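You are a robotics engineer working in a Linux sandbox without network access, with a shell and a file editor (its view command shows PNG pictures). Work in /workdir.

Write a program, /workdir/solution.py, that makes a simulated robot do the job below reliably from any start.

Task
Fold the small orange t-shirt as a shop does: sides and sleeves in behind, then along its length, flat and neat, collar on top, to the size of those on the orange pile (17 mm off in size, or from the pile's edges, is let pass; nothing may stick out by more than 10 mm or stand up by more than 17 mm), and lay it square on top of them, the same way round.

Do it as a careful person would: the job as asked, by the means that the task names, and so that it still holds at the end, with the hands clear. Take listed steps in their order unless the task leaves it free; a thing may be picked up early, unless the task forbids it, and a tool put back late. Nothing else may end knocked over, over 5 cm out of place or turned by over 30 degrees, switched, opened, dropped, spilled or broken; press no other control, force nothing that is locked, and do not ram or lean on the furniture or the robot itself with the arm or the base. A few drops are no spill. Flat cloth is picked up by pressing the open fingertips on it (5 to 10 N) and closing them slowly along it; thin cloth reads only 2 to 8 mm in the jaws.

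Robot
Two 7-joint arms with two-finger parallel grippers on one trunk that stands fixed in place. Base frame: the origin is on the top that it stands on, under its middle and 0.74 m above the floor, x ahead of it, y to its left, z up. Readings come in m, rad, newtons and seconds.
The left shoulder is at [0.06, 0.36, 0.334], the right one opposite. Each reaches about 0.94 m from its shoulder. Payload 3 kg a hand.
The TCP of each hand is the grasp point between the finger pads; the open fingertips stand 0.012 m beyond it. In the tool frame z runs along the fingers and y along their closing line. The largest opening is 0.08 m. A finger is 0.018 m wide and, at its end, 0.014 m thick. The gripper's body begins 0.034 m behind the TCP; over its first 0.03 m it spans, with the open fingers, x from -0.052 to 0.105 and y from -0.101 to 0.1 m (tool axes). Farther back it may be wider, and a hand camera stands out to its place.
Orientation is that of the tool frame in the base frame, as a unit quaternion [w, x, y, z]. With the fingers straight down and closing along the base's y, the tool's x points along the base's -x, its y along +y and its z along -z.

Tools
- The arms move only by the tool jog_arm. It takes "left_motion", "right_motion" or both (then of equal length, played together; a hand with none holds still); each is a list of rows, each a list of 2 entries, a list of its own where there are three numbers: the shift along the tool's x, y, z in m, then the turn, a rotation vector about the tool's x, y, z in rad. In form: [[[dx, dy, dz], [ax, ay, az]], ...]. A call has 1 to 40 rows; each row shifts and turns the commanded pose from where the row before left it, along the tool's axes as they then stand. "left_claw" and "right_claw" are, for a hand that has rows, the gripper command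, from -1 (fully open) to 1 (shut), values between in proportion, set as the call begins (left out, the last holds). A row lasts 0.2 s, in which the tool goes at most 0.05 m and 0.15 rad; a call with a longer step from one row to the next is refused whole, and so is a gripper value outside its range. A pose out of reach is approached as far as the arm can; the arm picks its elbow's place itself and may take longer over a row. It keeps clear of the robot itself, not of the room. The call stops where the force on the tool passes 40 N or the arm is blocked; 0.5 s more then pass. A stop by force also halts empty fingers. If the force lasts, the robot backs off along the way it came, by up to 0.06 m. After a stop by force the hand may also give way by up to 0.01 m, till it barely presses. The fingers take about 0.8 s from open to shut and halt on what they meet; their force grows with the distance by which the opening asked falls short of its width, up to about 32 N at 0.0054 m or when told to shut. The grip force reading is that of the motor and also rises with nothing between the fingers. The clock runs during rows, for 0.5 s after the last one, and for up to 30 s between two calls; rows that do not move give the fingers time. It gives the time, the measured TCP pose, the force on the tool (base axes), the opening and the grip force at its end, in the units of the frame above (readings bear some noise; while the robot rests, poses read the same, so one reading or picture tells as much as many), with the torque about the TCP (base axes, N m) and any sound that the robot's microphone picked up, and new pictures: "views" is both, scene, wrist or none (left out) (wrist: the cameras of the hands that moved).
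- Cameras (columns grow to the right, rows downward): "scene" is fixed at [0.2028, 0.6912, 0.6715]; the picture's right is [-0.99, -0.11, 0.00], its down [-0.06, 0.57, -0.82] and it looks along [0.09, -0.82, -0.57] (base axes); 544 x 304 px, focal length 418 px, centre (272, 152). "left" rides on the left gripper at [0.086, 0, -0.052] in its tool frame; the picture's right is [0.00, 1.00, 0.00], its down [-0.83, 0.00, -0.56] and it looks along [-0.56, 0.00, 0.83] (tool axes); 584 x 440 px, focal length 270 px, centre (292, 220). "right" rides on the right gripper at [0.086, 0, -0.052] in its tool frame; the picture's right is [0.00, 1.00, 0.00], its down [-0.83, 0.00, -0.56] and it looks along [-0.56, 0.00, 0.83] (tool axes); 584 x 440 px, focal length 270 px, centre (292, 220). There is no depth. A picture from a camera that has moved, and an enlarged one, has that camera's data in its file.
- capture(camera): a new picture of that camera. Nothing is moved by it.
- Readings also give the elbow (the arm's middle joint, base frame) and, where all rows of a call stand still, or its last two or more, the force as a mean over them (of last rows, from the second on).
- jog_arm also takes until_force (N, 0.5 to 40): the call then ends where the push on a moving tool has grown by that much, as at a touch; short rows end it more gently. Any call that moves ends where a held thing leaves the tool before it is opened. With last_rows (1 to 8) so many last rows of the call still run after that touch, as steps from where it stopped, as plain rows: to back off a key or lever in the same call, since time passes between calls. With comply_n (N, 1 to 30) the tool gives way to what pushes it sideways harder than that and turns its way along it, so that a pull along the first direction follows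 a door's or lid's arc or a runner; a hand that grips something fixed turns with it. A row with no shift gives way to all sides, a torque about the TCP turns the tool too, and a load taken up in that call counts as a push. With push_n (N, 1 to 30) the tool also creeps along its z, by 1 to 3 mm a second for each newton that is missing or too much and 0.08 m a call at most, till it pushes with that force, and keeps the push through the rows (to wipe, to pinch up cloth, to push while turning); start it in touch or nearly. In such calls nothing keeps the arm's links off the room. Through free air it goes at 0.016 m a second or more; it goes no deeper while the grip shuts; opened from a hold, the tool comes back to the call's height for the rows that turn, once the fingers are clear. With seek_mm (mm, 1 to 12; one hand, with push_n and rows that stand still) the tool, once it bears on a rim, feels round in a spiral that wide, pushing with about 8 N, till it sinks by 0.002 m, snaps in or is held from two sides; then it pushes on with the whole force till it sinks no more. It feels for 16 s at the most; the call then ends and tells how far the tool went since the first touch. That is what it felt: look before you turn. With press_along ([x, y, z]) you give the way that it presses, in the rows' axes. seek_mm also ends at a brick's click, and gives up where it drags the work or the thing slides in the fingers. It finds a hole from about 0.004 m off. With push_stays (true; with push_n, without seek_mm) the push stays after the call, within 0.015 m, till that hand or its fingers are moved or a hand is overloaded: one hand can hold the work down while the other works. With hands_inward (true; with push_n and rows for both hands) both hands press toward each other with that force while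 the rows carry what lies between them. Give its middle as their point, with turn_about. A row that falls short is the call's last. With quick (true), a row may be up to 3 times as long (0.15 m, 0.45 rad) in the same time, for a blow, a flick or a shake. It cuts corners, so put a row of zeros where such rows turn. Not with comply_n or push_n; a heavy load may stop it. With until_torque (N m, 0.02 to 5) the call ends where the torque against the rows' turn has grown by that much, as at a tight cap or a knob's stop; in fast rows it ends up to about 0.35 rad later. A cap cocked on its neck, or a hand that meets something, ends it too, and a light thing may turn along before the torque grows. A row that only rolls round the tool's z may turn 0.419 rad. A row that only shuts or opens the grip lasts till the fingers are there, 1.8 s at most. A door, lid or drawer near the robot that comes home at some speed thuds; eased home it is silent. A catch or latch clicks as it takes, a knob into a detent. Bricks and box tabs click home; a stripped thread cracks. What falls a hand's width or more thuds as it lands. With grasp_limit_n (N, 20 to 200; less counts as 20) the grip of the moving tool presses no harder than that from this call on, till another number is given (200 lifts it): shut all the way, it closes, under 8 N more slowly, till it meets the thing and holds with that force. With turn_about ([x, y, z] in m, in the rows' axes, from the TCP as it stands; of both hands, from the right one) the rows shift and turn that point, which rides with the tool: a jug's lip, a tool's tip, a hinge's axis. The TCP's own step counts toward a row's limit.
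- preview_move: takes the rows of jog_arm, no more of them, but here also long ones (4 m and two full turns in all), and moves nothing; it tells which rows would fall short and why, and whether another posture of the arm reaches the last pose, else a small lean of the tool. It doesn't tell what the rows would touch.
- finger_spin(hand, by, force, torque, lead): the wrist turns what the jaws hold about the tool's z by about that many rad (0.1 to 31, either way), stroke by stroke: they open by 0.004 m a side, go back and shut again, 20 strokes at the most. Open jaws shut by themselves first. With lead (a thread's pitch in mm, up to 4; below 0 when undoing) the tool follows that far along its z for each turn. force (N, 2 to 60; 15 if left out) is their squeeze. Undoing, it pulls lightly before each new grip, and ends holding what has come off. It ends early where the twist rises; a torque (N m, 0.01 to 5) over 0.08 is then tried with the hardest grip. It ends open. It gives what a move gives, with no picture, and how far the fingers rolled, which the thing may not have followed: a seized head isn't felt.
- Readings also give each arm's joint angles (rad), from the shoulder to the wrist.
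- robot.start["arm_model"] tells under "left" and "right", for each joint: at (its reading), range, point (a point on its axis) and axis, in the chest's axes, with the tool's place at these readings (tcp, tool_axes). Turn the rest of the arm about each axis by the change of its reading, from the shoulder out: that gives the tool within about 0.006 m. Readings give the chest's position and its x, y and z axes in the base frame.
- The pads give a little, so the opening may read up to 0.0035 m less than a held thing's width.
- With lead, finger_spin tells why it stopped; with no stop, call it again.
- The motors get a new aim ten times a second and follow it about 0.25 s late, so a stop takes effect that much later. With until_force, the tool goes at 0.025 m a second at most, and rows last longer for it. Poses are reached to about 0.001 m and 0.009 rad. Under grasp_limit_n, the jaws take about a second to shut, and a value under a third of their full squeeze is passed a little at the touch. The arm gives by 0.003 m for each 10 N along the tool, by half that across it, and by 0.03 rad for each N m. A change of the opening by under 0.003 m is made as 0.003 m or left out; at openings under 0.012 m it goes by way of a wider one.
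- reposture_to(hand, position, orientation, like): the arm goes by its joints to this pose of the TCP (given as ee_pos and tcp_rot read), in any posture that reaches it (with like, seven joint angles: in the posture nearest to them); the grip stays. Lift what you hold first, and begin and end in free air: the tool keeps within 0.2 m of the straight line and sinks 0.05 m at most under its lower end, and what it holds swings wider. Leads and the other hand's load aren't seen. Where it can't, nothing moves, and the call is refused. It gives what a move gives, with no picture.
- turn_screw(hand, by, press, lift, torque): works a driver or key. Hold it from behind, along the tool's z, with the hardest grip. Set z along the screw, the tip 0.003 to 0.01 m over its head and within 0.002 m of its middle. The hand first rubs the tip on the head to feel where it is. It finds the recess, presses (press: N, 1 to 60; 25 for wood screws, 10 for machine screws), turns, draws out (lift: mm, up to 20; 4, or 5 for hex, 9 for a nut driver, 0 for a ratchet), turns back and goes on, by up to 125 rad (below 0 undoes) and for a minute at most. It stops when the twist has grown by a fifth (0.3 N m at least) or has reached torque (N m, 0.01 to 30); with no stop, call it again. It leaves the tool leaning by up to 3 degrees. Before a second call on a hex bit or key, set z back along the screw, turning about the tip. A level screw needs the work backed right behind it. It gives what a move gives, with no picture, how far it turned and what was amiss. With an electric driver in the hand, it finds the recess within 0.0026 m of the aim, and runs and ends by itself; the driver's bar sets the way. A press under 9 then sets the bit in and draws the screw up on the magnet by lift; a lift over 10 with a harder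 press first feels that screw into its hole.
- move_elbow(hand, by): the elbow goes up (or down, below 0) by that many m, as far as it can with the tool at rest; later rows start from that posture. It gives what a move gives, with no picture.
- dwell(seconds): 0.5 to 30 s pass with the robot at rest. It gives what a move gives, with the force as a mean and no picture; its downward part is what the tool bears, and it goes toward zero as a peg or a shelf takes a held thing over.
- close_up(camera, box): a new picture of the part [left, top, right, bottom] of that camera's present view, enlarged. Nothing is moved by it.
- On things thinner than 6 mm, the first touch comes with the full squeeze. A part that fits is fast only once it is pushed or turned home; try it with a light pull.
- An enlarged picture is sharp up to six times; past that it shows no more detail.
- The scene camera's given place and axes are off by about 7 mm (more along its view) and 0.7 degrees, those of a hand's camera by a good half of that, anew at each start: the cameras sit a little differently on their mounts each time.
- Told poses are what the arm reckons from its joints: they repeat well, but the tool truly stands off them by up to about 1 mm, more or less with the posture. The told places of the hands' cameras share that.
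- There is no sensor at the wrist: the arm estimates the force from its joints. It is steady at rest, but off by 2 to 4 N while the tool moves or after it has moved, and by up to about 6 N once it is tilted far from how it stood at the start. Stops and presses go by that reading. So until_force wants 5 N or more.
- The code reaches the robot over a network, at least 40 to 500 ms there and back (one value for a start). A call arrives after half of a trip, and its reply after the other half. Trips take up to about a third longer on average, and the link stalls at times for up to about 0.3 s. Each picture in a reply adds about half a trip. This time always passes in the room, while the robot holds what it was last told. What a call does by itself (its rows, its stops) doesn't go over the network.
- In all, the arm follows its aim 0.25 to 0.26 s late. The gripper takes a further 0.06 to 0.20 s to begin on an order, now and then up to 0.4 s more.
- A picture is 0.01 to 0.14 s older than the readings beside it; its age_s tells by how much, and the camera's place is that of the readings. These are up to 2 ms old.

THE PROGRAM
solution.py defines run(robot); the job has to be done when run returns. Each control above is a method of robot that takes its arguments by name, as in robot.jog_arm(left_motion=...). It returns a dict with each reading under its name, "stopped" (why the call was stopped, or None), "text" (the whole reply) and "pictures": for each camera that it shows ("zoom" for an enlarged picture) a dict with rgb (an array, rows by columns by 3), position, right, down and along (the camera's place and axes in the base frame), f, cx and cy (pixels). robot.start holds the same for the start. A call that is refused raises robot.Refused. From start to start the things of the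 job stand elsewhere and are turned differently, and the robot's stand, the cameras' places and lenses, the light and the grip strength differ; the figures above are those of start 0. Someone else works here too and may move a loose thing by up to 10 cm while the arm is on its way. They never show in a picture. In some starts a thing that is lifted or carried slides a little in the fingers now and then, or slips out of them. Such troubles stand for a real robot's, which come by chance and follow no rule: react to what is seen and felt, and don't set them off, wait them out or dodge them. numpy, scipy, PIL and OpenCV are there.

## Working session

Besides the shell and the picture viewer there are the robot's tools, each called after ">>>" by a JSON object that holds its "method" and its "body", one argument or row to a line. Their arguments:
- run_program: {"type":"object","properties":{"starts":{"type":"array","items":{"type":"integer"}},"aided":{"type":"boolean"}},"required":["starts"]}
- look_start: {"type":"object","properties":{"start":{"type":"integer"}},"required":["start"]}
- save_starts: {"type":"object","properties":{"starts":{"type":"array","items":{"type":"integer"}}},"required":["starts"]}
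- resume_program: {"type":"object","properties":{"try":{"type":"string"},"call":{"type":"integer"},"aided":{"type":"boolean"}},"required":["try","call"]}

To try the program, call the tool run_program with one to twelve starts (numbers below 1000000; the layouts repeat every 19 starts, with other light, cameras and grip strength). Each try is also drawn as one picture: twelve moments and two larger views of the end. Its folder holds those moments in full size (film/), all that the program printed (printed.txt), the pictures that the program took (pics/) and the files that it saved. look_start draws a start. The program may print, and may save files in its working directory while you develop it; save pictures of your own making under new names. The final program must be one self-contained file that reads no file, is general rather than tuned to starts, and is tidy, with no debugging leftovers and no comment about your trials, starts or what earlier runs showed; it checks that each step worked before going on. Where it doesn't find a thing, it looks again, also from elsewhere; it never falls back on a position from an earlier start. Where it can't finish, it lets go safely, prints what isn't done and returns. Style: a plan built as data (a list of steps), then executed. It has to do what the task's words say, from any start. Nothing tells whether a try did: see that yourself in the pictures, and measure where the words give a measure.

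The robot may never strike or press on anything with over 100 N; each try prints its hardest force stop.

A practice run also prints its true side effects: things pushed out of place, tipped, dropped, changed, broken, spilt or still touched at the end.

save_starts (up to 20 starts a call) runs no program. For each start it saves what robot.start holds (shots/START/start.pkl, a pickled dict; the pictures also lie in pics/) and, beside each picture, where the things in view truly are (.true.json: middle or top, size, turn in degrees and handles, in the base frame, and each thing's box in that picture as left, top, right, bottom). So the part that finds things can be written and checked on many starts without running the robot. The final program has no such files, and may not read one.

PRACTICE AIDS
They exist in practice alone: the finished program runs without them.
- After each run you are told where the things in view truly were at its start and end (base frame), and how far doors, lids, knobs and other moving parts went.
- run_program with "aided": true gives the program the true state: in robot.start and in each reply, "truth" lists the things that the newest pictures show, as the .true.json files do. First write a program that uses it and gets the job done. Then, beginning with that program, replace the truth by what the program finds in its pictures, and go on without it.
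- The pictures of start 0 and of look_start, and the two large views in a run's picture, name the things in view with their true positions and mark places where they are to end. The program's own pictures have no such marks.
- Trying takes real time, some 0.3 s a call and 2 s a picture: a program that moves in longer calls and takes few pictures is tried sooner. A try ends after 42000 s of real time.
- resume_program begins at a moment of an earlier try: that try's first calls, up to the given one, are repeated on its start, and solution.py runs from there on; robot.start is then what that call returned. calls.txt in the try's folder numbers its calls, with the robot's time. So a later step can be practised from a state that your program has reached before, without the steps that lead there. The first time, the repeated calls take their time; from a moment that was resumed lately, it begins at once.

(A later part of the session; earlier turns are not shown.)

```bash
cd /workdir; sed -n 1,340p src/c_job.py
```

```text
# ---------------------------------------------------------------- the job

LENGTH = 0.425               # the flat shirt, from hem to collar
HALF_BODY = 0.155            # ... from its middle to a side seam
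HALF_SPAN = 0.25             # ... and to the tip of a sleeve
SLEEVE_ALONG = 0.315         # from the hem to the tip of a sleeve
HEM_GRIP, SLEEVE_GRIP = 0.018, 0.315  # from the hem to the hands that hold one side
SHOULDER_IN = 0.184          # from the tip of a sleeve to where the side fold meets the shoulder
HEM_IN = 0.075               # from a corner of the hem to where it meets the hem
DIAGONAL = 0.52              # from the tip of a sleeve to the far corner of the hem
BITE = 0.027                 # of cloth from an edge that a pinch takes in
BOTH_PLIES = 0.0032          # in the jaws, at least, with the shirt's front and back between them
ALL_PLIES = 0.004            # ... and with its folded sides as well
FOLD_ROUND = 0.009           # by which a side fold bulges beyond its line
HALF_GRIP = 0.071            # from the folded shirt's middle to each of the hands that hold one end
PILE_X = (0.55, 0.59)        # where both hands reach the pile
SPREAD = 0.015               # by which the folded shirt widens while it hangs
BOARD_HALF = 0.115           # of the board under the pile, across
HIGHEST = 0.082              # of the shirt on the pile
TRAILING = 31                # the bearing in which the shirt is drawn out from the right hand

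HANGING = point(0.15, -0.28, 0.63)
PARKED = {LEFT: (point(0.62, 0.08, 0.32), facing(-30)),
          RIGHT: (point(0.03, -0.60, 0.30), facing(-20))}

Step = namedtuple("Step", "name action again_from")
Corner = namedtuple("Corner", "tip way angle is_cuff")
Flat = namedtuple("Flat", "frame hem_corner sleeve_tip fault")


class Job:
    """What is known of the table, and where the work is to be done on it."""

    def __init__(self, robot):
        self.rig = Rig(robot, table_angle=45.0)
        self.table_edge = None       # y of the open edge
        self.clear_to = None         # x up to which the table is needed
        self.site = None             # hem's middle of the flat shirt, toward the collar
        self.strip_site = None       # the same once both sides are folded
        self.pile = None
        self.pushed = 0.0            # how far the board is from its own place
        self.hang = None             # from the right hand down to the shirt's lowest corner
        self.drawing_yaw = None      # of that hand, for this corner to trail
        self.drawings = 0            # how often the shirt has been drawn out by the present hold
        self.flat = None             # the shirt as last seen flat
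        self.layings = 0             # how often it has been laid along the first fold
        self.packet = None           # fold's middle of the folded shirt, toward the collar
        self.on_pile = False

    def choose_sites(self, table_end):
        """Work as near the open edge as may be, where both arms have room, and leave room for the pile."""
        self.clear_to = min(0.61, table_end - 0.18)
        edge, end = max(self.table_edge, -0.39), min(self.clear_to, 0.58)
        sleeve = Frame(point(end - 0.405, edge + 0.022), 171)
        self.site = Frame(sleeve.at(-SLEEVE_ALONG, HALF_SPAN), sleeve.angle)
        self.strip_site = Frame(point(end - 0.11, edge + 0.10), 180)

    @property
    def half_strip(self):
        """From the shirt's middle to where its sides are folded."""
        return (self.pile.width - SPREAD) / 2

    def park(self, *hands):
        for hand in hands:
            if np.linalg.norm(self.rig.position(hand) - PARKED[hand][0]) > 0.01:
                self.rig.travel(hand, *PARKED[hand])

    def on_table(self, place, margin=0.04):
        return point(place[0], max(place[1], self.table_edge + margin), place[2])

    def see_shirt(self, hand, centre, half, height, yaw, slant=0.0, z=0.006):
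        """Look for the shirt at a place; where it isn't seen, once more from higher up."""
        try:
            return find_shirt(self.rig.look(hand, centre, half, height, yaw, slant), self.pile, centre, z)
        except Setback:
            return find_shirt(self.rig.look(hand, centre, 0.45, 0.5, yaw, slant), self.pile, centre, z)

    def see_pile(self):
        """Find the pile anew from straight above it, widening the view if it has gone."""
        for half, height in ((0.2, 0.34), (0.4, 0.5), (0.2, 0.34)):
            frame = self.pile.frame
            found = find_pile(self.rig.look(LEFT, frame.origin, half, height, frame.angle - 90), frame.angle)
            if found is not None:
                self.pile = found
                if span(found.frame.origin - frame.origin) < 0.04:
                    return found
        raise Setback("the pile is not in view")


def survey(job):
    """Find the mat, the table's edge and the pile, and choose where to fold."""
    rig = job.rig
    rig.shift({hand: [0 * UP] for hand in HANDS}, opening=0.08)
    job.park(RIGHT)
    for centre in (point(0.40, -0.18), point(0.55, -0.12), point(0.45, -0.28)):
        picture = rig.look(LEFT, centre, 0.6, 0.55, -90)
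        job.pile = find_pile(picture)
        if job.pile is not None:
            break
    else:
        raise Setback("the pile is not in view")
    angle, job.table_edge, table_end = find_mat(picture)
    if abs(angle) > 2:
        rig.axes = turn(UP, angle) @ rig.axes
        raise Setback("the table stands turned")
    job.choose_sites(table_end)
    job.park(LEFT)


def align_cameras(job):
    """Find how far each hand's camera is off its told place: turned about, it shows the table shifted."""
    rig = job.rig
    for hand, centre, yaws in ((LEFT, point(0.36, -0.26), (-135, 45)), (RIGHT, point(0.3, -0.2), (100, -80))):
        pictures, rotations = zip(*[(rig.look(hand, centre, 0.3, 0.3, yaw), rig.rotation(hand)) for yaw in yaws])
        error = np.linalg.lstsq((rotations[0] - rotations[1])[:2], shift_between(*pictures), rcond=None)[0]
        if np.linalg.norm(error) > 0.014:
            raise Setback("the shirt moved between two pictures")
        rig.camera_error[hand] += error
        job.park(LEFT)


def find_heap(job):
    return job.see_shirt(RIGHT, point(0.24, -0.2), 0.45, 0.52, 0)


def bring_into_reach(job):
    """If the shirt lies at the robot's foot, press on it and slide it out onto the mat."""
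    rig, goal = job.rig, point(0.205, -0.16)
    middle = find_heap(job).middle
    if middle[0] < goal[0] - 0.02:
        lead = 0.03 * heading(bearing(goal - middle))
        rig.travel(RIGHT, level(middle + lead, 0.16), facing(bearing(lead)))
        rig.move({RIGHT: [(level(middle + lead, 0.07), None)]})
        rig.move({RIGHT: [(level(middle + lead, 0.025), None)]}, step=0.005, until_force=8)
        rig.press([RIGHT], 6)
        rig.move({RIGHT: [(level(goal + lead, rig.position(RIGHT)[2]), None)]}, step=0.015, push_n=6)
        rig.shift({RIGHT: [0.12 * UP]})


def can_pinch(job, points):
    """Which of these places the right hand gets to, clear of the edge, the robot and the pile."""
    def beyond(place, distance):
        return np.linalg.norm(points[..., :2] - place[:2], axis=-1) > distance

    return ((points[..., 1] > job.table_edge + 0.012) & beyond(point(0, 0), 0.17)
            & beyond(job.rig.shoulder(RIGHT), 0.295) & beyond(job.pile.frame.origin, 0.19))


def pick_up(job):
    """Lift the shirt by the tip of a sleeve; if none shows, by the end that was last drawn out."""
    rig = job.rig
    shirt = find_heap(job)
    size = np.abs(shirt.points - shirt.middle[:2]).max()
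    shirt = job.see_shirt(RIGHT, shirt.middle, 1.2 * size + 0.07, min(0.2 + 1.2 * size, 0.52), 0, z=0.003)
    allowed = can_pinch(job, shirt.points)
    if not allowed.any():
        raise Setback("the shirt lies out of reach")
    cuffs = [cuff for cuff in shirt.cuffs() if can_pinch(job, cuff.tip)]
    tip, way, side = cuffs[0] if cuffs else Cuff(*shirt.tip(heading(TRAILING), allowed), 0)
    way = heading(bearing(way) - 20 * side)
    rig.travel(RIGHT, level(tip, 0.12), facing(closing_yaw(way, 10)))
    rig.pinch_corner(RIGHT, tip, way, 10)
    rig.move({RIGHT: [(level(tip, 0.1), None), (level(shirt.middle, 0.35), None)]})
    job.drawings = 0


def hang_up(job):
    job.park(LEFT)
    job.rig.travel(RIGHT, HANGING, facing(yaw_of(job.rig.rotation(RIGHT))))


def push_board(job, distance):
    """Slide the board with the pile away from the robot, or toward it, by its edge."""
    rig, start = job.rig, job.pile.frame
    way = np.sign(distance) * start.across
    lean, z, play = (33, 0.017, 0.034) if job.on_pile else (8, 0.0155, 0.031)
    rotation = leaning(facing(bearing(-way)), -way, lean)
    begin = start.origin - (BOARD_HALF + 0.04) * way + z * UP
    end = begin + (play + abs(distance)) * way
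    hand = LEFT
    if job.on_pile and distance > 0 and not rig.reaches(LEFT, begin + 0.14 * UP, rotation):
        hand = RIGHT
        job.park(LEFT)
    rig.travel(hand, begin + 0.14 * UP, rotation)
    rig.move({hand: [(begin + 0.06 * UP, rotation)]})
    if rig.move({hand: [(begin, None)]}, step=0.005, until_force=12):
        rig.shift({hand: [0.12 * UP]})
        raise Setback("the fingers met something beside the board")
    rig.move({hand: [(end, None)]}, step=0.012)
    rig.shift({hand: [-0.02 * way, -0.03 * way + 0.15 * UP]})
    if hand == RIGHT:
        job.park(RIGHT)
    job.pile = job.pile._replace(frame=Frame(start.origin + abs(distance) * way, start.angle))
    job.pushed += (job.see_pile().frame.origin - start.origin) @ start.across


def room_lacking(job):
    """How far the board must slide for the hands to clear the pile at the hem."""
    frame = job.pile.frame
    nearest = min(frame.at(end * job.pile.length / 2, -job.pile.width / 2)[0] for end in (-1, 1))
    return (job.clear_to - nearest) / frame.across[0]


def make_room(job):
    if room_lacking(job) > 0:
        job.see_pile()
        if room_lacking(job) > 0.005:
            push_board(job, room_lacking(job) + 0.005)
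        if room_lacking(job) > 0.015:
            raise Setback("the pile is still in the way")
    job.park(LEFT)


def see_hanging(job):
    """Find the shirt's lowest corner, and how the hand must be turned for it to trail."""
    rig, hand = job.rig, job.rig.position(RIGHT)
    pictures = [rig.picture(LEFT, level(hand, 0.13) + 0.33 * heading(side), facing(side + 180, 56), [150, 160, 434, 440])
                for side in (20, -25)]
    rig.check_grips()
    lowest = find_lowest(pictures, hand)
    yaw = yaw_of(rig.rotation(RIGHT)) + TRAILING - bearing(lowest - hand) + (0, 40)[job.drawings]
    job.hang, job.drawing_yaw = hand[2] - lowest[2], np.clip(wrap(yaw - 55) + 55, -85, 195)
    job.park(LEFT)


def draw_out(job):
    """Lower the hanging shirt on a shallow path, so that its lowest corner trails behind."""
    rig, hand, touch = job.rig, facing(job.drawing_yaw), point(0.38, -0.19)
    start, end = (touch + min(job.hang / (DIAGONAL - 0.02), 1) * (place - touch)
                  for place in (point(0.54, -0.09, 0.6), job.on_table(point(0.1, -0.35, 0.19))))
    rig.travel(RIGHT, HANGING, hand)
    rig.move({RIGHT: [(start, hand)]}, calm=True, rest=2)
    rig.move({RIGHT: [(level(start + ahead * (end - start), start[2] + down * (end - start)[2]), hand)
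                      for ahead, down in ((0.25, 0.1), (0.5, 0.3), (0.75, 0.6), (1, 1))]})
    job.drawings += 1


def see_corner(job, hand, guess, toward, yaw):
    """The outermost corner of the cloth toward a bearing."""
    shirt = job.see_shirt(hand, guess, 0.2, 0.3, yaw, slant=18)
    tip, way = shirt.tip(heading(toward), shirt.points[:, 0] < max(job.clear_to, shirt.middle[0]))
    if tip[1] < job.table_edge + 0.012:
        raise Setback("the corner hangs over the table's edge")
    way = heading(toward + np.clip(wrap(bearing(way) - toward), -35, 35))
    return Corner(tip, way, shirt.angle_at(tip), any(span(tip - cuff.tip) < 0.03 for cuff in shirt.cuffs()))


def take_corner(job, hand, corner, toward, yaw):
    """Pinch that corner, looking anew after a miss."""
    for _ in range(3):
        try:
            return job.rig.pinch_corner(hand, corner.tip, corner.way, yaw)
        except Setback:
            if job.rig.holding != set(HANDS) - {hand}:
                raise
            job.rig.shift({hand: [0.1 * UP]})
            job.rig.shift({hand: [0.02 * UP]}, opening=0.08)
            corner = see_corner(job, hand, corner.tip, toward, yaw)
    raise Setback("the fingers do not get hold of the corner")


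def take_hem_corner(job):
    corner = see_corner(job, LEFT, point(0.4, -0.17), TRAILING, -59)
    if corner.is_cuff or job.hang < DIAGONAL - 0.05:
        raise Setback("the right hand does not hold a sleeve's end")
    if corner.angle < 135 and span(corner.tip - job.rig.position(RIGHT)) > 0.32:
        return take_corner(job, LEFT, corner, TRAILING, -59)
    if job.drawings > 1:
        raise Setback("the hem's corner does not trail")
    return hang_up


def lay_doubled(job):
    """Stretch the diagonal and lay the shirt down doubled, with a free sleeve trailing."""
    rig, line, way = job.rig, heading(-82), heading(8)
    gap = min(np.linalg.norm(rig.position(LEFT) - rig.position(RIGHT)), 0.37)
    start, twist = point(0.21, -0.07, 0.38), closing_yaw(line, max(job.drawing_yaw, 0)) + 10
    turned = {LEFT: facing(-12), RIGHT: facing(twist - 10)}
    rig.follow([{LEFT: (place, facing(yaw)), RIGHT: (place + gap * heading(toward), facing(yaw + twist))}
                for place, yaw, toward in ((point(0.42, -0.08, 0.24), -50, -140), (point(0.36, -0.06, 0.36), -30, -115),
                                           (start, -10, -82))])
    for hand in HANDS:
        rig.raise_elbow(hand)
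    rig.move({RIGHT: [(start + 0.45 * line, None)]}, step=0.005, until_force=6)
    gap = span(rig.position(RIGHT) - rig.position(LEFT)) - 0.015
    path = [level(start + ahead * way, z) for ahead, z in ((0.0, 0.33), (0.06, 0.29), (0.17, 0.2))]
    rig.move({LEFT: [(place, turned[LEFT]) for place in path + [point(0.47, -0.06, 0.12)]],
              RIGHT: [(place + gap * line, turned[RIGHT]) for place in path]
              + [(point(0.46, -0.44, 0.12), turned[RIGHT])]}, step=0.035)
    rig.move({RIGHT: [(job.on_table(point(0.44, -0.42, 0.045)), None)]}, step=0.035)
    rig.release({RIGHT: 0.005 * line}, opening=0.04)
    rig.raise_elbow(LEFT)


def take_other_sleeve(job):
    corner = see_corner(job, RIGHT, point(0.25, -0.16), 151, 40)
    if span(corner.tip - job.rig.position(LEFT)) < (0.18 if corner.is_cuff else 0.21):
        raise Setback("the left hand does not hold the hem's corner")
    take_corner(job, RIGHT, corner, 151, 40)


def lay_flat(job):
    """Hang the shirt by one side, lay it out and fold that side over in the same sweep."""
    rig, site = job.rig, job.site
    upright = facing(site.angle - 180)
    grips = {LEFT: (HEM_GRIP, HALF_BODY - BITE), RIGHT: (SLEEVE_GRIP, HALF_SPAN - BITE)}
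    drop = HALF_SPAN - HALF_BODY
    # Turning the sleeve keeps the collar from curling under.
    twists = {LEFT: 0, RIGHT: 55}
    # Way left to its place in the spread shirt, height, lean and part of the turn of the hand that has the sleeve.
    sweep = [(0.343, 0.515, 0, 1), (0.583, 0.505, 0, 1), (0.583, 0.465, 0, 1), (0.458, 0.425, 0, 1),
             (0.253, 0.31, 10, 1), (0.115, 0.215, 24, 0.4)]
    stations = [{hand: (site.at(grips[hand][0], grips[hand][1] - short + lower * min(short / 0.25, 1), z - lower),
                        leaning(facing(site.angle - 180 + part * twists[hand]), -site.across, lean * (hand == RIGHT)))
                 for hand, lower in ((LEFT, drop), (RIGHT, 0.0))} for short, z, lean, part in sweep]
    # Place across the shirt, height and lean of the left hand and of the right while they fold.
    hem_end, sleeve_end = (2 * job.half_strip - 2 * FOLD_ROUND - grips[hand][1] for hand in HANDS)
    fold = [((0.095, 0.085, 0), (0.137, 0.175, 28)), ((0.10, 0.05, 0), (0.115, 0.135, 26)),
            ((0.08, 0.045, 3), (0.035, 0.11, 18)), ((hem_end + 0.01, 0.033, 6), (sleeve_end + 0.03, 0.065, 15)),
            ((hem_end, 0.024, 8), (sleeve_end, 0.028, 15))]
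    stations += [{hand: (site.at(grips[hand][0], across, z), leaning(upright, -site.across, lean))
                  for hand, (across, z, lean) in zip(HANDS, row)} for row in fold]
    rise = {hand: (level(0.7 * rig.position(hand) + 0.3 * stations[0][hand][0], 0.18), None) for hand in HANDS}
    rig.follow([rise] + stations[:2], rest=1)
    rig.follow(stations[2:], step=0.032)
    rig.release({hand: -0.02 * site.across for hand in HANDS})
    job.layings = 0


def read_flat(job, shirt):
    """Measure the shirt that lies with one side folded; `fault` tells what is wrong with it."""
    site = job.site
    hem, _ = shirt.ends(site, 0.05)
    fold = shirt.edge(site, 1, hem + 0.04, hem + 0.32)
    frame = Frame(site.at(hem, fold.offset + fold.slope * hem - job.half_strip),
                  site.angle - np.degrees(np.arctan(fold.slope)))
    hem, top = shirt.ends(frame, 0.06)
    frame = Frame(frame.at(hem, 0), frame.angle)
```

```bash
cd /workdir; sed -n 340,642p src/c_job.py
```

```text
    frame = Frame(frame.at(hem, 0), frame.angle)
    seam = shirt.edge(frame, -1, 0.05, 0.18)
    corner = np.array(frame.local(shirt.tip(heading(frame.angle + 135))[0]))
    sleeve = np.array(frame.local(shirt.tip(heading(frame.angle + 70))[0]))
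    along, across = frame.local(shirt.view.points)
    chest = (along > 0.13) & (along < 0.31) & (np.abs(across + 0.01) < 0.06)
    faults = {
        "it lies face up": (shirt.view.blueness[chest] > -0.25).mean() > 0.03,
        "its length is off": abs(top - hem - LENGTH) > 0.025,
        "the fold is crooked": fold.wobble > 0.012 or abs(seam.slope) > 0.16,
        "the fold is off its line": abs(seam.offset + 0.12 * seam.slope + HALF_BODY) > 0.022,
        "the hem's corner is tucked in": span(corner - (0.0, seam.offset)) > 0.028,
        "the sleeve is not spread": span(sleeve - (SLEEVE_ALONG, seam.offset + 0.3 * seam.slope - 0.1)) > 0.04}
    return Flat(frame, corner, sleeve, ", ".join(fault for fault, found in faults.items() if found))


def see_flat(job):
    job.park(RIGHT)
    shirt = job.see_shirt(LEFT, job.site.at(0.2, -0.06), 0.3, 0.48, -90)
    job.flat = read_flat(job, shirt)
    hem, sleeve = job.flat.frame.at(*job.flat.hem_corner), job.flat.frame.at(*job.flat.sleeve_tip)
    if not 0.22 < span(sleeve - hem) < 0.39 or min(hem[1], sleeve[1]) < job.table_edge - 0.025:
        raise Setback("the shirt has not opened out")
    return shirt, hem, sleeve


def pinch_side(job, places, yaws, least=0.0):
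    """Pinch the free side, with the left hand at the hem and with the right at the sleeve's end or the shoulder."""
    grips = {hand: (job.on_table(place, 0.008), facing(job.flat.frame.angle + yaw))
             for hand, place, yaw in zip(HANDS, places, yaws)}
    job.rig.approach({hand: (place + 0.12 * UP, rotation) for hand, (place, rotation) in grips.items()})
    job.rig.pinch(grips, least=least)


def take_fold_line(job):
    """Pinch the hem and the shoulder at the ends of the line where the free side is to be folded."""
    shirt, corner, sleeve = see_flat(job)
    along = job.flat.frame.along
    hem, shoulder = shirt.round_from(corner, HEM_IN)[0], shirt.round_from(sleeve, -SHOULDER_IN)[0]
    pinch_side(job, (hem + 0.008 * along, shoulder - 0.014 * along), (90, 0), BOTH_PLIES)


def lay_folded(job):
    """Hang the shirt taut by that line and lay it on its other face, with the side on top."""
    rig, site, edge = job.rig, job.site, job.half_strip

    def station(short, z, lean=0, gap=0.364):
        """By the way that is left to the fold's place, the height, and the right hand's lean."""
        return {LEFT: (site.at(0.392 - gap, edge - short, z), leaning(facing(site.angle + 90), site.along, 10)),
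                RIGHT: (site.at(0.392, edge - short, z), leaning(facing(site.angle), -site.across, lean))}

    lift = [(0.2, 0.12, 0, 0.35), (0.2, 0.3), (0.3, 0.41), (0.47, 0.41)]
    sweep = [(0.47, 0.39), (0.41, 0.35), (0.28, 0.26, 8), (0.15, 0.16, 18), (0.06, 0.085, 22),
             (0.012, 0.045, 22), (0.004, 0.032, 22), (0.012, 0.022, 22, 0.36)]
    rig.follow([station(*row) for row in lift], step=0.04, rest=4)
    rig.follow([station(*row) for row in sweep], step=0.03)
    rig.release({LEFT: -0.025 * site.along + 0.008 * UP, RIGHT: 0.012 * site.along})


def check_flat(job):
    see_flat(job)
    job.layings += 1
    if job.flat.fault and job.layings >= 3:
        raise Setback(job.flat.fault)
    return take_fold_line if job.flat.fault else None


def take_free_side(job):
    frame, corner, tip = job.flat[:3]
    pinch_side(job, (frame.at(*corner + (HEM_GRIP, 0.007)), frame.at(*tip + (-0.006, 0.008))), (180, 180))


def fold_second_side(job):
    """Draw the shirt to the table's edge by the held side, then fold that side over."""
    rig, site = job.rig, job.strip_site
    upright, paths = facing(site.angle - 180), {}
    for hand, along, lean, height, tuck in ((LEFT, HEM_GRIP, 15, 0.028, 0.009), (RIGHT, SLEEVE_GRIP, 30, 0.042, 0.008)):
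        across = job.flat.frame.local(rig.position(hand))[1]
        line = job.half_strip - FOLD_ROUND - tuck
        radius = -across - (BITE - 0.007) - line
        paths[hand] = [(level(rig.position(hand), 0.025), None), (site.at(along, -line - radius, 0.025), upright)]
        for part in np.linspace(0, 1, 7)[1:]:
            z = 0.02 + 0.8 * radius * np.sin(np.pi * part) + (height - 0.02) * part
            paths[hand].append((site.at(along, -line - radius * np.cos(np.pi * part), z),
                                leaning(upright, site.across, lean * part)))
    rig.move(paths, step=0.028)
    rig.release({hand: 0.022 * site.across for hand in HANDS})


def read_strip(shirt, guess, length):
    """Frame (at the end nearer the pile), length and width of the shirt with both sides in."""
    begin, _ = shirt.ends(guess, 0.04)
    left, right = (shirt.edge(guess, side, begin + 0.03, begin + length - 0.05) for side in (-1, 1))
    slope, offset = (left.slope + right.slope) / 2, (left.offset + right.offset) / 2
    frame = Frame(guess.at(begin, offset + slope * begin), guess.angle - np.degrees(np.arctan(slope)))
    begin, end = shirt.ends(frame, 0.06)
    width = right.offset - left.offset + (right.slope - left.slope) * length / 2
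    return Frame(frame.at(begin, 0), frame.angle), end - begin, width


def fold_hem_up(job):
    """With both hands, fold the hem over toward the collar to the length of the pile."""
    rig = job.rig
    job.park(RIGHT)
    shirt = job.see_shirt(LEFT, job.strip_site.at(0.2, 0), 0.26, 0.42, -90, z=0.01)
    frame, length, width = read_strip(shirt, job.strip_site, LENGTH)
    if not -0.03 < width - 2 * job.half_strip < 0.02:
        raise Setback(f"the sides are folded to a width of {width:.3f} m")
    rig.approach(abreast(frame, 0.012, 0.13, 0.11, -6))
    rig.pinch(abreast(frame, 0.012, 0.002, HALF_GRIP, -6), opening=0.048, least=ALL_PLIES)
    drawn, end = Frame(frame.at(-0.08, 0), frame.angle), length - 0.06
    rig.follow([abreast(frame, 0.012, 0.032, HALF_GRIP), abreast(drawn, 0.012, 0.032, HALF_GRIP)]
               + [abreast(drawn, end / 2 * (1 - np.cos(np.pi * part)), 0.028 + 0.12 * np.sin(np.pi * part) + 0.014 * part,
                          HALF_GRIP, lean=5) for part in np.linspace(0, 1, 9)[1:]], step=0.032)
    rig.release({hand: 0.035 * frame.along for hand in HANDS})
    job.packet = Frame(drawn.at(length / 2, 0), frame.angle)
    job.park(RIGHT)


def see_packet(job, yaw):
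    """Frame (at its fold) of the folded shirt on the mat."""
    shirt = job.see_shirt(LEFT, job.packet.at(0.11, 0), 0.19, 0.32, yaw, z=0.015)
    frame, length, width = read_strip(shirt, job.packet, job.pile.length)
    if abs(length - LENGTH / 2) > 0.025 or abs(width - job.pile.width) > 0.025:
        raise Setback(f"the folded shirt measures {length:.3f} by {width:.3f} m")
    return frame


def turn_packet(job):
    """Press the spread fingers on the folded shirt and turn it, so that its fold points as the pile's collars do."""
    rig, frame, half = job.rig, see_packet(job, -90), 0.071
    start, goal = Frame(frame.at(0.098, 0), frame.angle - 90), Frame(point(0.275, -0.22), 186)
    rig.approach(abreast(start, 0, 0.115, 0.11))
    rig.follow([abreast(start, 0, z, half) for z in (0.075, 0.037)], step=0.02)
    rig.press(HANDS, 6)
    heights = {hand: rig.position(hand)[2] for hand in HANDS}
    stations = [abreast(start.toward(goal, part), 0, 0, half) for part in np.linspace(0, 1, 13)[1:]]
    rig.follow([{hand: (level(place, heights[hand]), rotation) for hand, (place, rotation) in poses.items()}
                for poses in stations], step=0.015, push_n=6)
    rig.shift({LEFT: [0.04 * UP, 0.1 * UP], RIGHT: [0.04 * UP, 0.1 * UP - 0.07 * goal.across]})
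    job.packet = Frame(goal.turned(90).at(-0.098, 0), 270)
    job.park(RIGHT)


def fetch_board(job):
    """Bring the pile to where both hands reach it, as near its own place as may be."""
    for _ in range(3):
        frame = job.see_pile().frame
        goal = np.clip(frame.origin[0] - job.pushed * frame.across[0], *PILE_X)
        if abs(frame.origin[0] - goal) < 0.02:
            return
        push_board(job, (goal - frame.origin[0]) / frame.across[0])
    raise Setback("the pile did not come within reach")


def take_fold(job):
    """Pinch the fold near both its ends."""
    rig, frame = job.rig, see_packet(job, 0).turned(180)
    rig.approach(abreast(frame, -0.003, 0.14, HALF_GRIP + 0.03, 7))
    rig.pinch(abreast(frame, -0.003, 0.006, HALF_GRIP, 7), opening=0.04, least=ALL_PLIES)
    job.packet = frame.turned(180)


def lay_on_pile(job):
    """Hang the shirt by its fold and sweep it onto the pile, collar first, so that it turns face up."""
    rig, frame, pile = job.rig, job.packet.turned(180), job.pile.frame
    end = 0.031 - job.pile.length / 2
    lift = [(0.025, 0.07), (0.06, 0.14), (0.11, 0.21), (0.13, 0.26)]
    sweep = [(0.225, 0.27), (0.18, 0.245), (0.116, 0.205), (0.06, 0.155), (0.021, 0.115), (0.0, 0.09)]
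    rig.follow([abreast(frame, -back, z, HALF_GRIP) for back, z in lift]
               + [abreast(Frame(frame.at(-0.1, 0.07), frame.angle), 0, 0.3, HALF_GRIP, lean=4),
                  abreast(pile, end + sweep[0][0], 0.305, HALF_GRIP, lean=11)], step=0.035, rest=4)
    rig.follow([abreast(pile, end + ahead, z, HALF_GRIP, lean=11) for ahead, z in sweep], step=0.02)
    rig.release({hand: -0.03 * pile.along for hand in HANDS}, opening=0.034)
    job.on_pile = True
    rig.shift({RIGHT: [point(-0.15, -0.1)]})
    job.park(RIGHT)


def see_laid(job):
    frame = job.pile.frame
    return find_laid([job.rig.look(LEFT, frame.at(0, 0.045 * side), 0.26, 0.36, frame.angle - 90) for side in (-1, 1)], job.pile)


def tuck_in(job, side, along):
    """Push what sticks out at one side of the pile in with the flanks of the fingers."""
    rig, frame = job.rig, job.pile.frame
    hand, other = (LEFT, RIGHT)[::side]
    out = side * frame.across
    end = frame.at(np.clip(along, -0.07, 0.07), side * (job.pile.width / 2 + 0.009), PILE_TOP + 0.002)
    job.park(other)
    rig.travel(hand, end + 0.045 * out + 0.1 * UP, facing(bearing(-out)))
    rig.move({hand: [(end + 0.045 * out, None)]}, opening=0.03)
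    rig.move({hand: [(end, None)]}, step=0.01)
    rig.shift({hand: [0.02 * out, 0.02 * out + 0.12 * UP]})
    rig.shift({hand: [0 * UP]}, opening=0.08)
    job.park(RIGHT)


def pat_down(job, summit):
    """Press what stands up flat with the fingertips."""
    rig = job.rig
    rig.travel(LEFT, summit + 0.1 * UP, facing(job.pile.frame.angle - 180))
    rig.move({LEFT: [(summit + 0.02 * UP, None)]}, opening=0.014)
    rig.press([LEFT], 6)
    rig.shift({LEFT: [0.12 * UP]}, step=0.02)
    rig.shift({LEFT: [0 * UP]}, opening=0.08)


def check_pile(job):
    """Compare the shirt with the pile under it, and tidy what sticks out or stands up."""
    for _ in range(3):
        laid = see_laid(job)
        bulges = [(side, along) for side, (along, overhang) in zip((-1, 1), laid.sides) if overhang > 0.007]
        if not bulges and laid.summit[2] < HIGHEST:
            return
        for side, along in bulges:
            tuck_in(job, side, along)
        if not bulges:
            pat_down(job, laid.summit)
    see_laid(job)


def return_board(job):
    for _ in range(3):
        if abs(job.pushed) < 0.038:
            break
        job.see_pile()
        push_board(job, -job.pushed)
    if abs(job.pushed) > 0.045:
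        raise Setback("the board is not back in its place")
    job.park(LEFT)


PLAN = [
    Step("find the mat and the pile", survey, survey),
    Step("align the hands' cameras", align_cameras, align_cameras),
    Step("bring the shirt within reach", bring_into_reach, bring_into_reach),
    Step("pick it up by a sleeve", pick_up, bring_into_reach),
    Step("hang it up", hang_up, pick_up),
    Step("slide the pile out of the way", make_room, pick_up),
    Step("find its lowest corner", see_hanging, pick_up),
    Step("draw the shirt out", draw_out, pick_up),
    Step("take the corner of its hem", take_hem_corner, pick_up),
    Step("lay it down doubled", lay_doubled, pick_up),
    Step("take the other sleeve", take_other_sleeve, pick_up),
    Step("lay it flat and fold one side in", lay_flat, pick_up),
    Step("take it along the line of the first fold", take_fold_line, pick_up),
    Step("lay it face down with that side folded in", lay_folded, pick_up),
    Step("check that it lies flat", check_flat, pick_up),
    Step("take the other side", take_free_side, pick_up),
    Step("fold the other side in", fold_second_side, pick_up),
    Step("fold it along its length", fold_hem_up, pick_up),
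    Step("turn the folded shirt", turn_packet, pick_up),
    Step("bring the pile within reach", fetch_board, fetch_board),
    Step("take the folded shirt by its fold", take_fold, pick_up),
    Step("lay it on the pile", lay_on_pile, pick_up),
    Step("check that it lies square", check_pile, pick_up),
    Step("slide the pile back", return_board, return_board),
]
MOST_REPEATS = 20


def let_go(job):
    """Put down whatever is held in the middle of the table and take the hands away."""
    rig = job.rig
    spots = {LEFT: point(0.42, -0.1, 0.05), RIGHT: point(0.13, -0.26, 0.05)}
    for _ in range(3):
        try:
            free = [hand for hand in HANDS if hand not in rig.holding]
            for hand in free:
                rig.shift({hand: [0 * UP]}, opening=max(rig.now[hand + "_grip_width"], 0.02))
                rig.shift({hand: [max(0.2 - rig.position(hand)[2], 0) * UP]})
                rig.shift({hand: [0 * UP]}, opening=0.08)
            job.park(*free)
            if rig.holding:
                rig.move({hand: [(level(spots[hand], max(rig.position(hand)[2], 0.2)), None), (spots[hand], None)]
                          for hand in rig.holding})
                rig.release({hand: 0 * UP for hand in rig.holding}, opening=0.05)
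            return job.park(*HANDS)
        except Setback as setback:
            print("While letting go:", setback)


def run(robot):
    job = Job(robot)
    actions = [step.action for step in PLAN]
    index, repeats = 0, 0
    while index < len(PLAN):
        step = PLAN[index]
        try:
            back_to = step.action(job)
        except Setback as setback:
            print(f"Could not {step.name}: {setback}.")
            let_go(job)
            back_to = step.again_from
        repeats += back_to is not None
        if repeats > MOST_REPEATS:
            let_go(job)
            print("Not done:", "; ".join(left.name for left in PLAN[index:]))
            return
        index = index + 1 if back_to is None else actions.index(back_to)
    print("The shirt is folded and lies on the pile.")
```

```bash
cd /workdir; cat src/z_hook.py src/t_batch.py src/t_late.py src/mk.sh dev/res.py dev/lg.sh dev/v2.py; nproc; free -g
```

```text
# ================================================================ DEVELOPMENT HOOK
import pickle, time, traceback, builtins
np.set_printoptions(precision=3, suppress=True, linewidth=200)
DBG = dict(n=0, calls=0, step='', t0=time.time())
def log(*a):
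    with open('log.txt', 'a') as f: builtins.print(*a, file=f)
def print(*a): log('PRINT', *a)
def _truth(rig):
    t = rig.now.get('truth') or []
    return t['things'] if isinstance(t, dict) else t
def _shirt(rig):
    for x in _truth(rig):
        if x['name'].startswith('small'):
            return 'open %.2f top %.3f corners %s' % (x['lies_open'], x['top_z'], str(np.array(x['own_corners'] + [x['neck']]) @ rig.axes).replace('\n', ''))
_call = Rig.call
def call(self, tool, **a):
    r = _call(self, tool, **a); DBG['calls'] += 1
    with open('poses.txt', 'a') as f: builtins.print(DBG['calls'], DBG['step'], tool, *[x for h in HANDS for x in (h[0].upper(), self.position(h), np.array(self.now[h + '_joint angles']).round(2), 'w', self.now[h + '_grip_width'], 'F', np.array(self.now[h + '_wrist_force']))], file=f)
    notes = [l for l in r['text'].split('\n') if 'out of reach' in l or 'stopped' in l]
    if tool == 'move_elbow': log('   elbow', DBG['calls'], np.array(self.now[a['hand'] + '_joint angles']).round(2))
    if notes: log('   note', DBG['calls'], tool, notes)
    if tool == 'jog_arm' and ('push_n' in a and any(k.endswith('claw') for k in a) or 'until_force' in a):
        log('   touch', DBG['calls'], *[(h[0], self.position(h), self.now[h + '_grip_width'], self.now[h + '_wrist_force']) for h in HANDS if h + '_motion' in a], 'gap %.3f' % span(self.position(LEFT) - self.position(RIGHT)))
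    if tool == 'close_up':
        DBG['n'] += 1; name = '%02d_%s' % (DBG['n'], DBG['step'])
        pickle.dump(dict(pic=r['pictures']['zoom'], truth=r.get('truth'), axes=self.axes, hands={h: self.position(h) for h in HANDS}), open(name + '.pkl', 'wb'))
        log('   pic', name, _shirt(self))
    return r
Rig.call = call
_stand = Rig.stand_on
def stand_on(self, grips, opening):
    _stand(self, grips, opening); log('   pinch', {h[0]: (p, round(wrap(yaw_of(R))), 'z%.4f' % self.position(h)[2]) for h, (p, R) in grips.items()})
Rig.stand_on = stand_on
_read_flat = read_flat
def read_flat(job, shirt):
    f = _read_flat(job, shirt); log('   flat', f.frame.origin, round(f.frame.angle, 1), f.hem_corner, f.sleeve_tip, f.fault); return f
_read_strip = read_strip
def read_strip(*a):
    f = _read_strip(*a); log('   strip', f[0].origin, round(f[0].angle, 1), np.array(f[1:])); return f
_find_laid = find_laid
def find_laid(pictures, pile):
    f = _find_laid(pictures, pile); log('   laid', f.ends, np.array(f.sides).ravel(), 'summit', np.array(pile.frame.local(f.summit)), f.summit[2].round(3), 'pile', pile.frame.origin, round(pile.frame.angle), np.array(pile[1:3])); return f
_find_lowest = find_lowest
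def find_lowest(pictures, hand):
    f = _find_lowest(pictures, hand); log('   lowest', f - hand, round(bearing(f - hand))); return f
_see_corner = see_corner
def see_corner(job, hand, *a):
    f = _see_corner(job, hand, *a); log('   corner', f.tip, round(bearing(f.way)), 'angle', round(f.angle), 'cuff', f.is_cuff, 'span %.3f' % span(f.tip - job.rig.position(HANDS[hand == LEFT])), 'yaw', round(job.drawing_yaw)); return f
_shift_between = shift_between
def shift_between(*a):
    f = _shift_between(*a); log('   shift', f); return f
def snap(job, name, cam='scene', box=None):
    DBG['n'] += 1; rig = job.rig
    r = _call(rig, 'capture', camera=cam) if box is None else _call(rig, 'close_up', camera=cam, box=box); DBG['calls'] += 1
    pickle.dump(dict(pic=next(iter(r['pictures'].values())), truth=r.get('truth'), axes=rig.axes), open('%02d_%s.pkl' % (DBG['n'], name), 'wb')); log('   snap', name, _shirt(rig))
def side_view(job):
    R = facing(20, 35); cam = level(job.pile.frame.origin, 0.16) - 0.27 * heading(20)
    try: job.park(LEFT); job.rig.travel(RIGHT, cam - R @ Rig.CAMERA, R); snap(job, 'side', RIGHT, [120, 90, 464, 350]); job.park(RIGHT)
    except Setback as e: log('   side view failed', e)
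def _state(job):
    def enc(v):
        if isinstance(v, Picture): return None
        if isinstance(v, Frame): return ('Frame', v.origin.tolist(), v.angle)
        if isinstance(v, tuple) and hasattr(v, '_fields'): return (type(v).__name__,) + tuple(enc(x) for x in v)
        return v.tolist() if isinstance(v, (np.ndarray, np.generic)) else v
    return {**{k: enc(v) for k, v in vars(job).items() if k != 'rig'}, 'holding': sorted(job.rig.holding), 'cam': {h: e.tolist() for h, e in job.rig.camera_error.items()}}
def _wrap(fn):
    def go(job):
        DBG['step'] = fn.__name__; rig = job.rig
        if RESUME and not DBG.get('resumed'):
            if fn.__name__ != RESUME[1]: return None
            DBG['resumed'] = True; DBG['calls'] = RESUME[0]
            def dec(v):
                if isinstance(v, tuple) and v[0] == 'Frame': return Frame(v[1], v[2])
                if isinstance(v, tuple): return globals()[v[0]](*(list(map(dec, v[1:])) + [None])[:len(globals()[v[0]]._fields)])
                return np.array(v) if isinstance(v, list) else v
            st = dict(RESUME[2]); rig.holding = set(st.pop('holding')); rig.camera_error.update({h: np.array(e) for h, e in st.pop('cam', {}).items()})
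            for k, v in st.items(): setattr(job, k, dec(v))
        log('STEP', fn.__name__, 'call', DBG['calls'], 't=%.0f' % rig.now['time_s'], 'real %.0f' % (time.time() - DBG['t0']), *[(h[0], rig.now[h + '_grip_width']) for h in sorted(rig.holding)])
        with open('states.txt', 'a') as f: builtins.print(DBG['calls'], fn.__name__, _state(job), file=f)
        if fn.__name__ in STOP_AT or time.time() - DBG['t0'] > REAL_LIMIT: raise StopIteration
        if fn.__name__ == 'return_board' and job.packet is not None: side_view(job)
        return fn(job)
    go.__name__ = fn.__name__
    return go
STOP_AT, REAL_LIMIT, RESUME = (), 1e9, None
_W = {s.action: _wrap(s.action) for s in PLAN}
for _f, _g in _W.items(): globals()[_f.__name__] = _g
PLAN = [Step(s.name, _W[s.action], _W[s.again_from]) for s in PLAN]
_run = run
def run(robot):
    if RESUME: robot.start['arm_model'] = AM
    try: _run(robot)
    except StopIteration: log('STOPPED')
    except Exception: log(traceback.format_exc()); raise
    log('END real %.0f' % (time.time() - DBG['t0']))

REAL_LIMIT = 5000
_let_go = let_go
def let_go(job):
    if DBG['step'] in ('fold_second_side', 'fold_hem_up', 'turn_packet', 'fetch_board', 'take_fold', 'lay_on_pile', 'check_pile', 'return_board'):
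        snap(job, 'fail'); raise StopIteration
    _let_go(job)

def both(job, name):
    for h in HANDS: snap(job, name + h[0], h, [112, 150, 472, 420])
    log('   widths', [job.rig.now[h + '_grip_width'] for h in HANDS], job.rig.position(LEFT), job.rig.position(RIGHT))
def let_go(job):
    snap(job, 'fail'); raise StopIteration
class J: pass
WATCH = ('lay_on_pile', 'take_fold')
_shift, _grip = Rig.shift, Rig.grip
def release(rig, ways, opening=0.026):
    J.rig = rig; see = (lambda n: both(J, n)) if DBG['step'] in WATCH else (lambda n: None)
    see('held'); rig.holding -= set(ways)
    rig.shift({hand: [0 * UP] for hand in ways}, opening=opening, rest=1)
    rig.shift({hand: [way] for hand, way in ways.items()}, step=0.03); see('slipped')
    rig.shift({hand: [0.06 * UP] for hand in ways}, step=0.03)
    rig.shift({hand: [0.07 * UP] for hand in ways}, opening=0.08)
Rig.release = release
def grip(rig, *a, **k):
    _grip(rig, *a, **k); J.rig = rig
    if DBG['step'] in WATCH: both(J, 'pinched')
Rig.grip = grip
#!/bin/bash
cd /workdir/src; cat a_core.py b_vision.py c_job.py "$@" > ../solution.py
"usage: res.py run_dir call [stop_step ...]  -> dev build that resumes at that call"
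import sys,os,subprocess
d,call=sys.argv[1],sys.argv[2]
line=[l for l in open(f'/workdir/runs/{d}/states.txt') if l.split()[0]==call.split(':')[0] and (':' not in call or l.split()[1]==call.split(':')[1])][-1]
n,step,state=line.strip().split(' ',2)
state=state.replace('np.float64','float').replace('np.float32','float')
open('/tmp/res_tail.py','w').write('\n'+open('/workdir/dev/am.py').read()+f'\nRESUME=({n},{step!r},{state})\nSTOP_AT={tuple(sys.argv[3:])!r}\n')
subprocess.run(['/workdir/src/mk.sh','z_hook.py',*os.environ.get('X','').split(),'/tmp/res_tail.py']); print(n,step)
#!/bin/bash
for d in "$@"; do echo "#### $d"; sed -e 's/array//g; s/corners.*//; s/  */ /g; s/\[ /[/g; s/ \]/]/g; s/ real [0-9]*//' /workdir/runs/$d/log.txt | grep -v "^ pinch\|^ touch" | cut -c1-230; done
"v2.py cols px [o cx cy half z] files : raw pictures, or ortho views in the table frame (x up, y left)"
import sys,pickle,numpy as np,cv2; sys.path.insert(0,'/workdir/dev')
from vw import mont
def proj(p,P):
    d=np.asarray(P,float)-np.array(p['position']); z=np.maximum(d@np.array(p['along']),1e-3)
    return np.stack([p['cx']+p['f']*(d@np.array(p['right']))/z,p['cy']+p['f']*(d@np.array(p['down']))/z],-1)
COL=[(0,255,0),(0,255,0),(0,255,255),(0,255,255),(255,0,255)]
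def shirt(d):
    t=d.get('truth') or []
    t=t['things'] if isinstance(t,dict) else t
    t=[x for x in t if x['name'].startswith('small')]
    return np.array(t[0]['own_corners']+[t[0]['neck']]) if t else np.zeros((0,3))
def label(o,f): cv2.putText(o,f.split('runs/')[-1][:-4].replace('start','s'),(3,o.shape[0]-6),0,0.5,(255,255,0),1); return o
def raw(f):
    d=pickle.load(open(f,'rb')); p=d['pic']; o=p['rgb'].copy()
    for k,uv in enumerate(proj(p,shirt(d))): cv2.circle(o,tuple(int(x) for x in np.clip(uv,-99,999)),4,COL[k],1)
    return label(o,f)
def orth(f,cx,cy,half,z,px):
    d=pickle.load(open(f,'rb')); p=d['pic']; res=2*half/px; x1,y1=cx+half,cy+half
    X,Y=np.meshgrid(x1-res*np.arange(px),y1-res*np.arange(px),indexing='ij')
    uv=(proj(p,np.stack([X,Y,np.full_like(X,z)],-1)@d['axes'].T)-0.5).astype(np.float32)
    o=cv2.remap(p['rgb'],uv[...,0],uv[...,1],cv2.INTER_LINEAR); g=o.copy()
    st=0.05 if half<0.22 else 0.1
    for x in np.arange(-0.8,1,st):
        r=int(round((x1-x)/res)); cv2.line(g,(0,r),(2000,r),(0,255,0),1); r=int(round((y1-x)/res)); cv2.line(g,(r,0),(r,2000),(0,255,0),1)
    o=cv2.addWeighted(o,0.85,g,0.15,0)
    for x in np.arange(-0.8,1,0.1):
        cv2.putText(o,'%.1f'%x,(0,int((x1-x)/res)),0,0.35,(0,255,255)); cv2.putText(o,'%.1f'%x,(int((y1-x)/res),10),0,0.35,(0,255,255))
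    for k,q in enumerate(shirt(d)@d['axes']): cv2.circle(o,(int((y1-q[1])/res),int((x1-q[0])/res)),4,COL[k],1)
    return label(o,f)
if __name__=='__main__':
    a=sys.argv; cols,px=int(a[1]),int(a[2])
    ims=[orth(f,*map(float,a[4:8]),px) for f in a[8:]] if a[3]=='o' else [raw(f) for f in a[3:]]
    mont(ims,cols,px)
2
               total        used        free      shared  buff/cache   available
Mem:               3           0           2           0           0           3
Swap:              0           0           0
```

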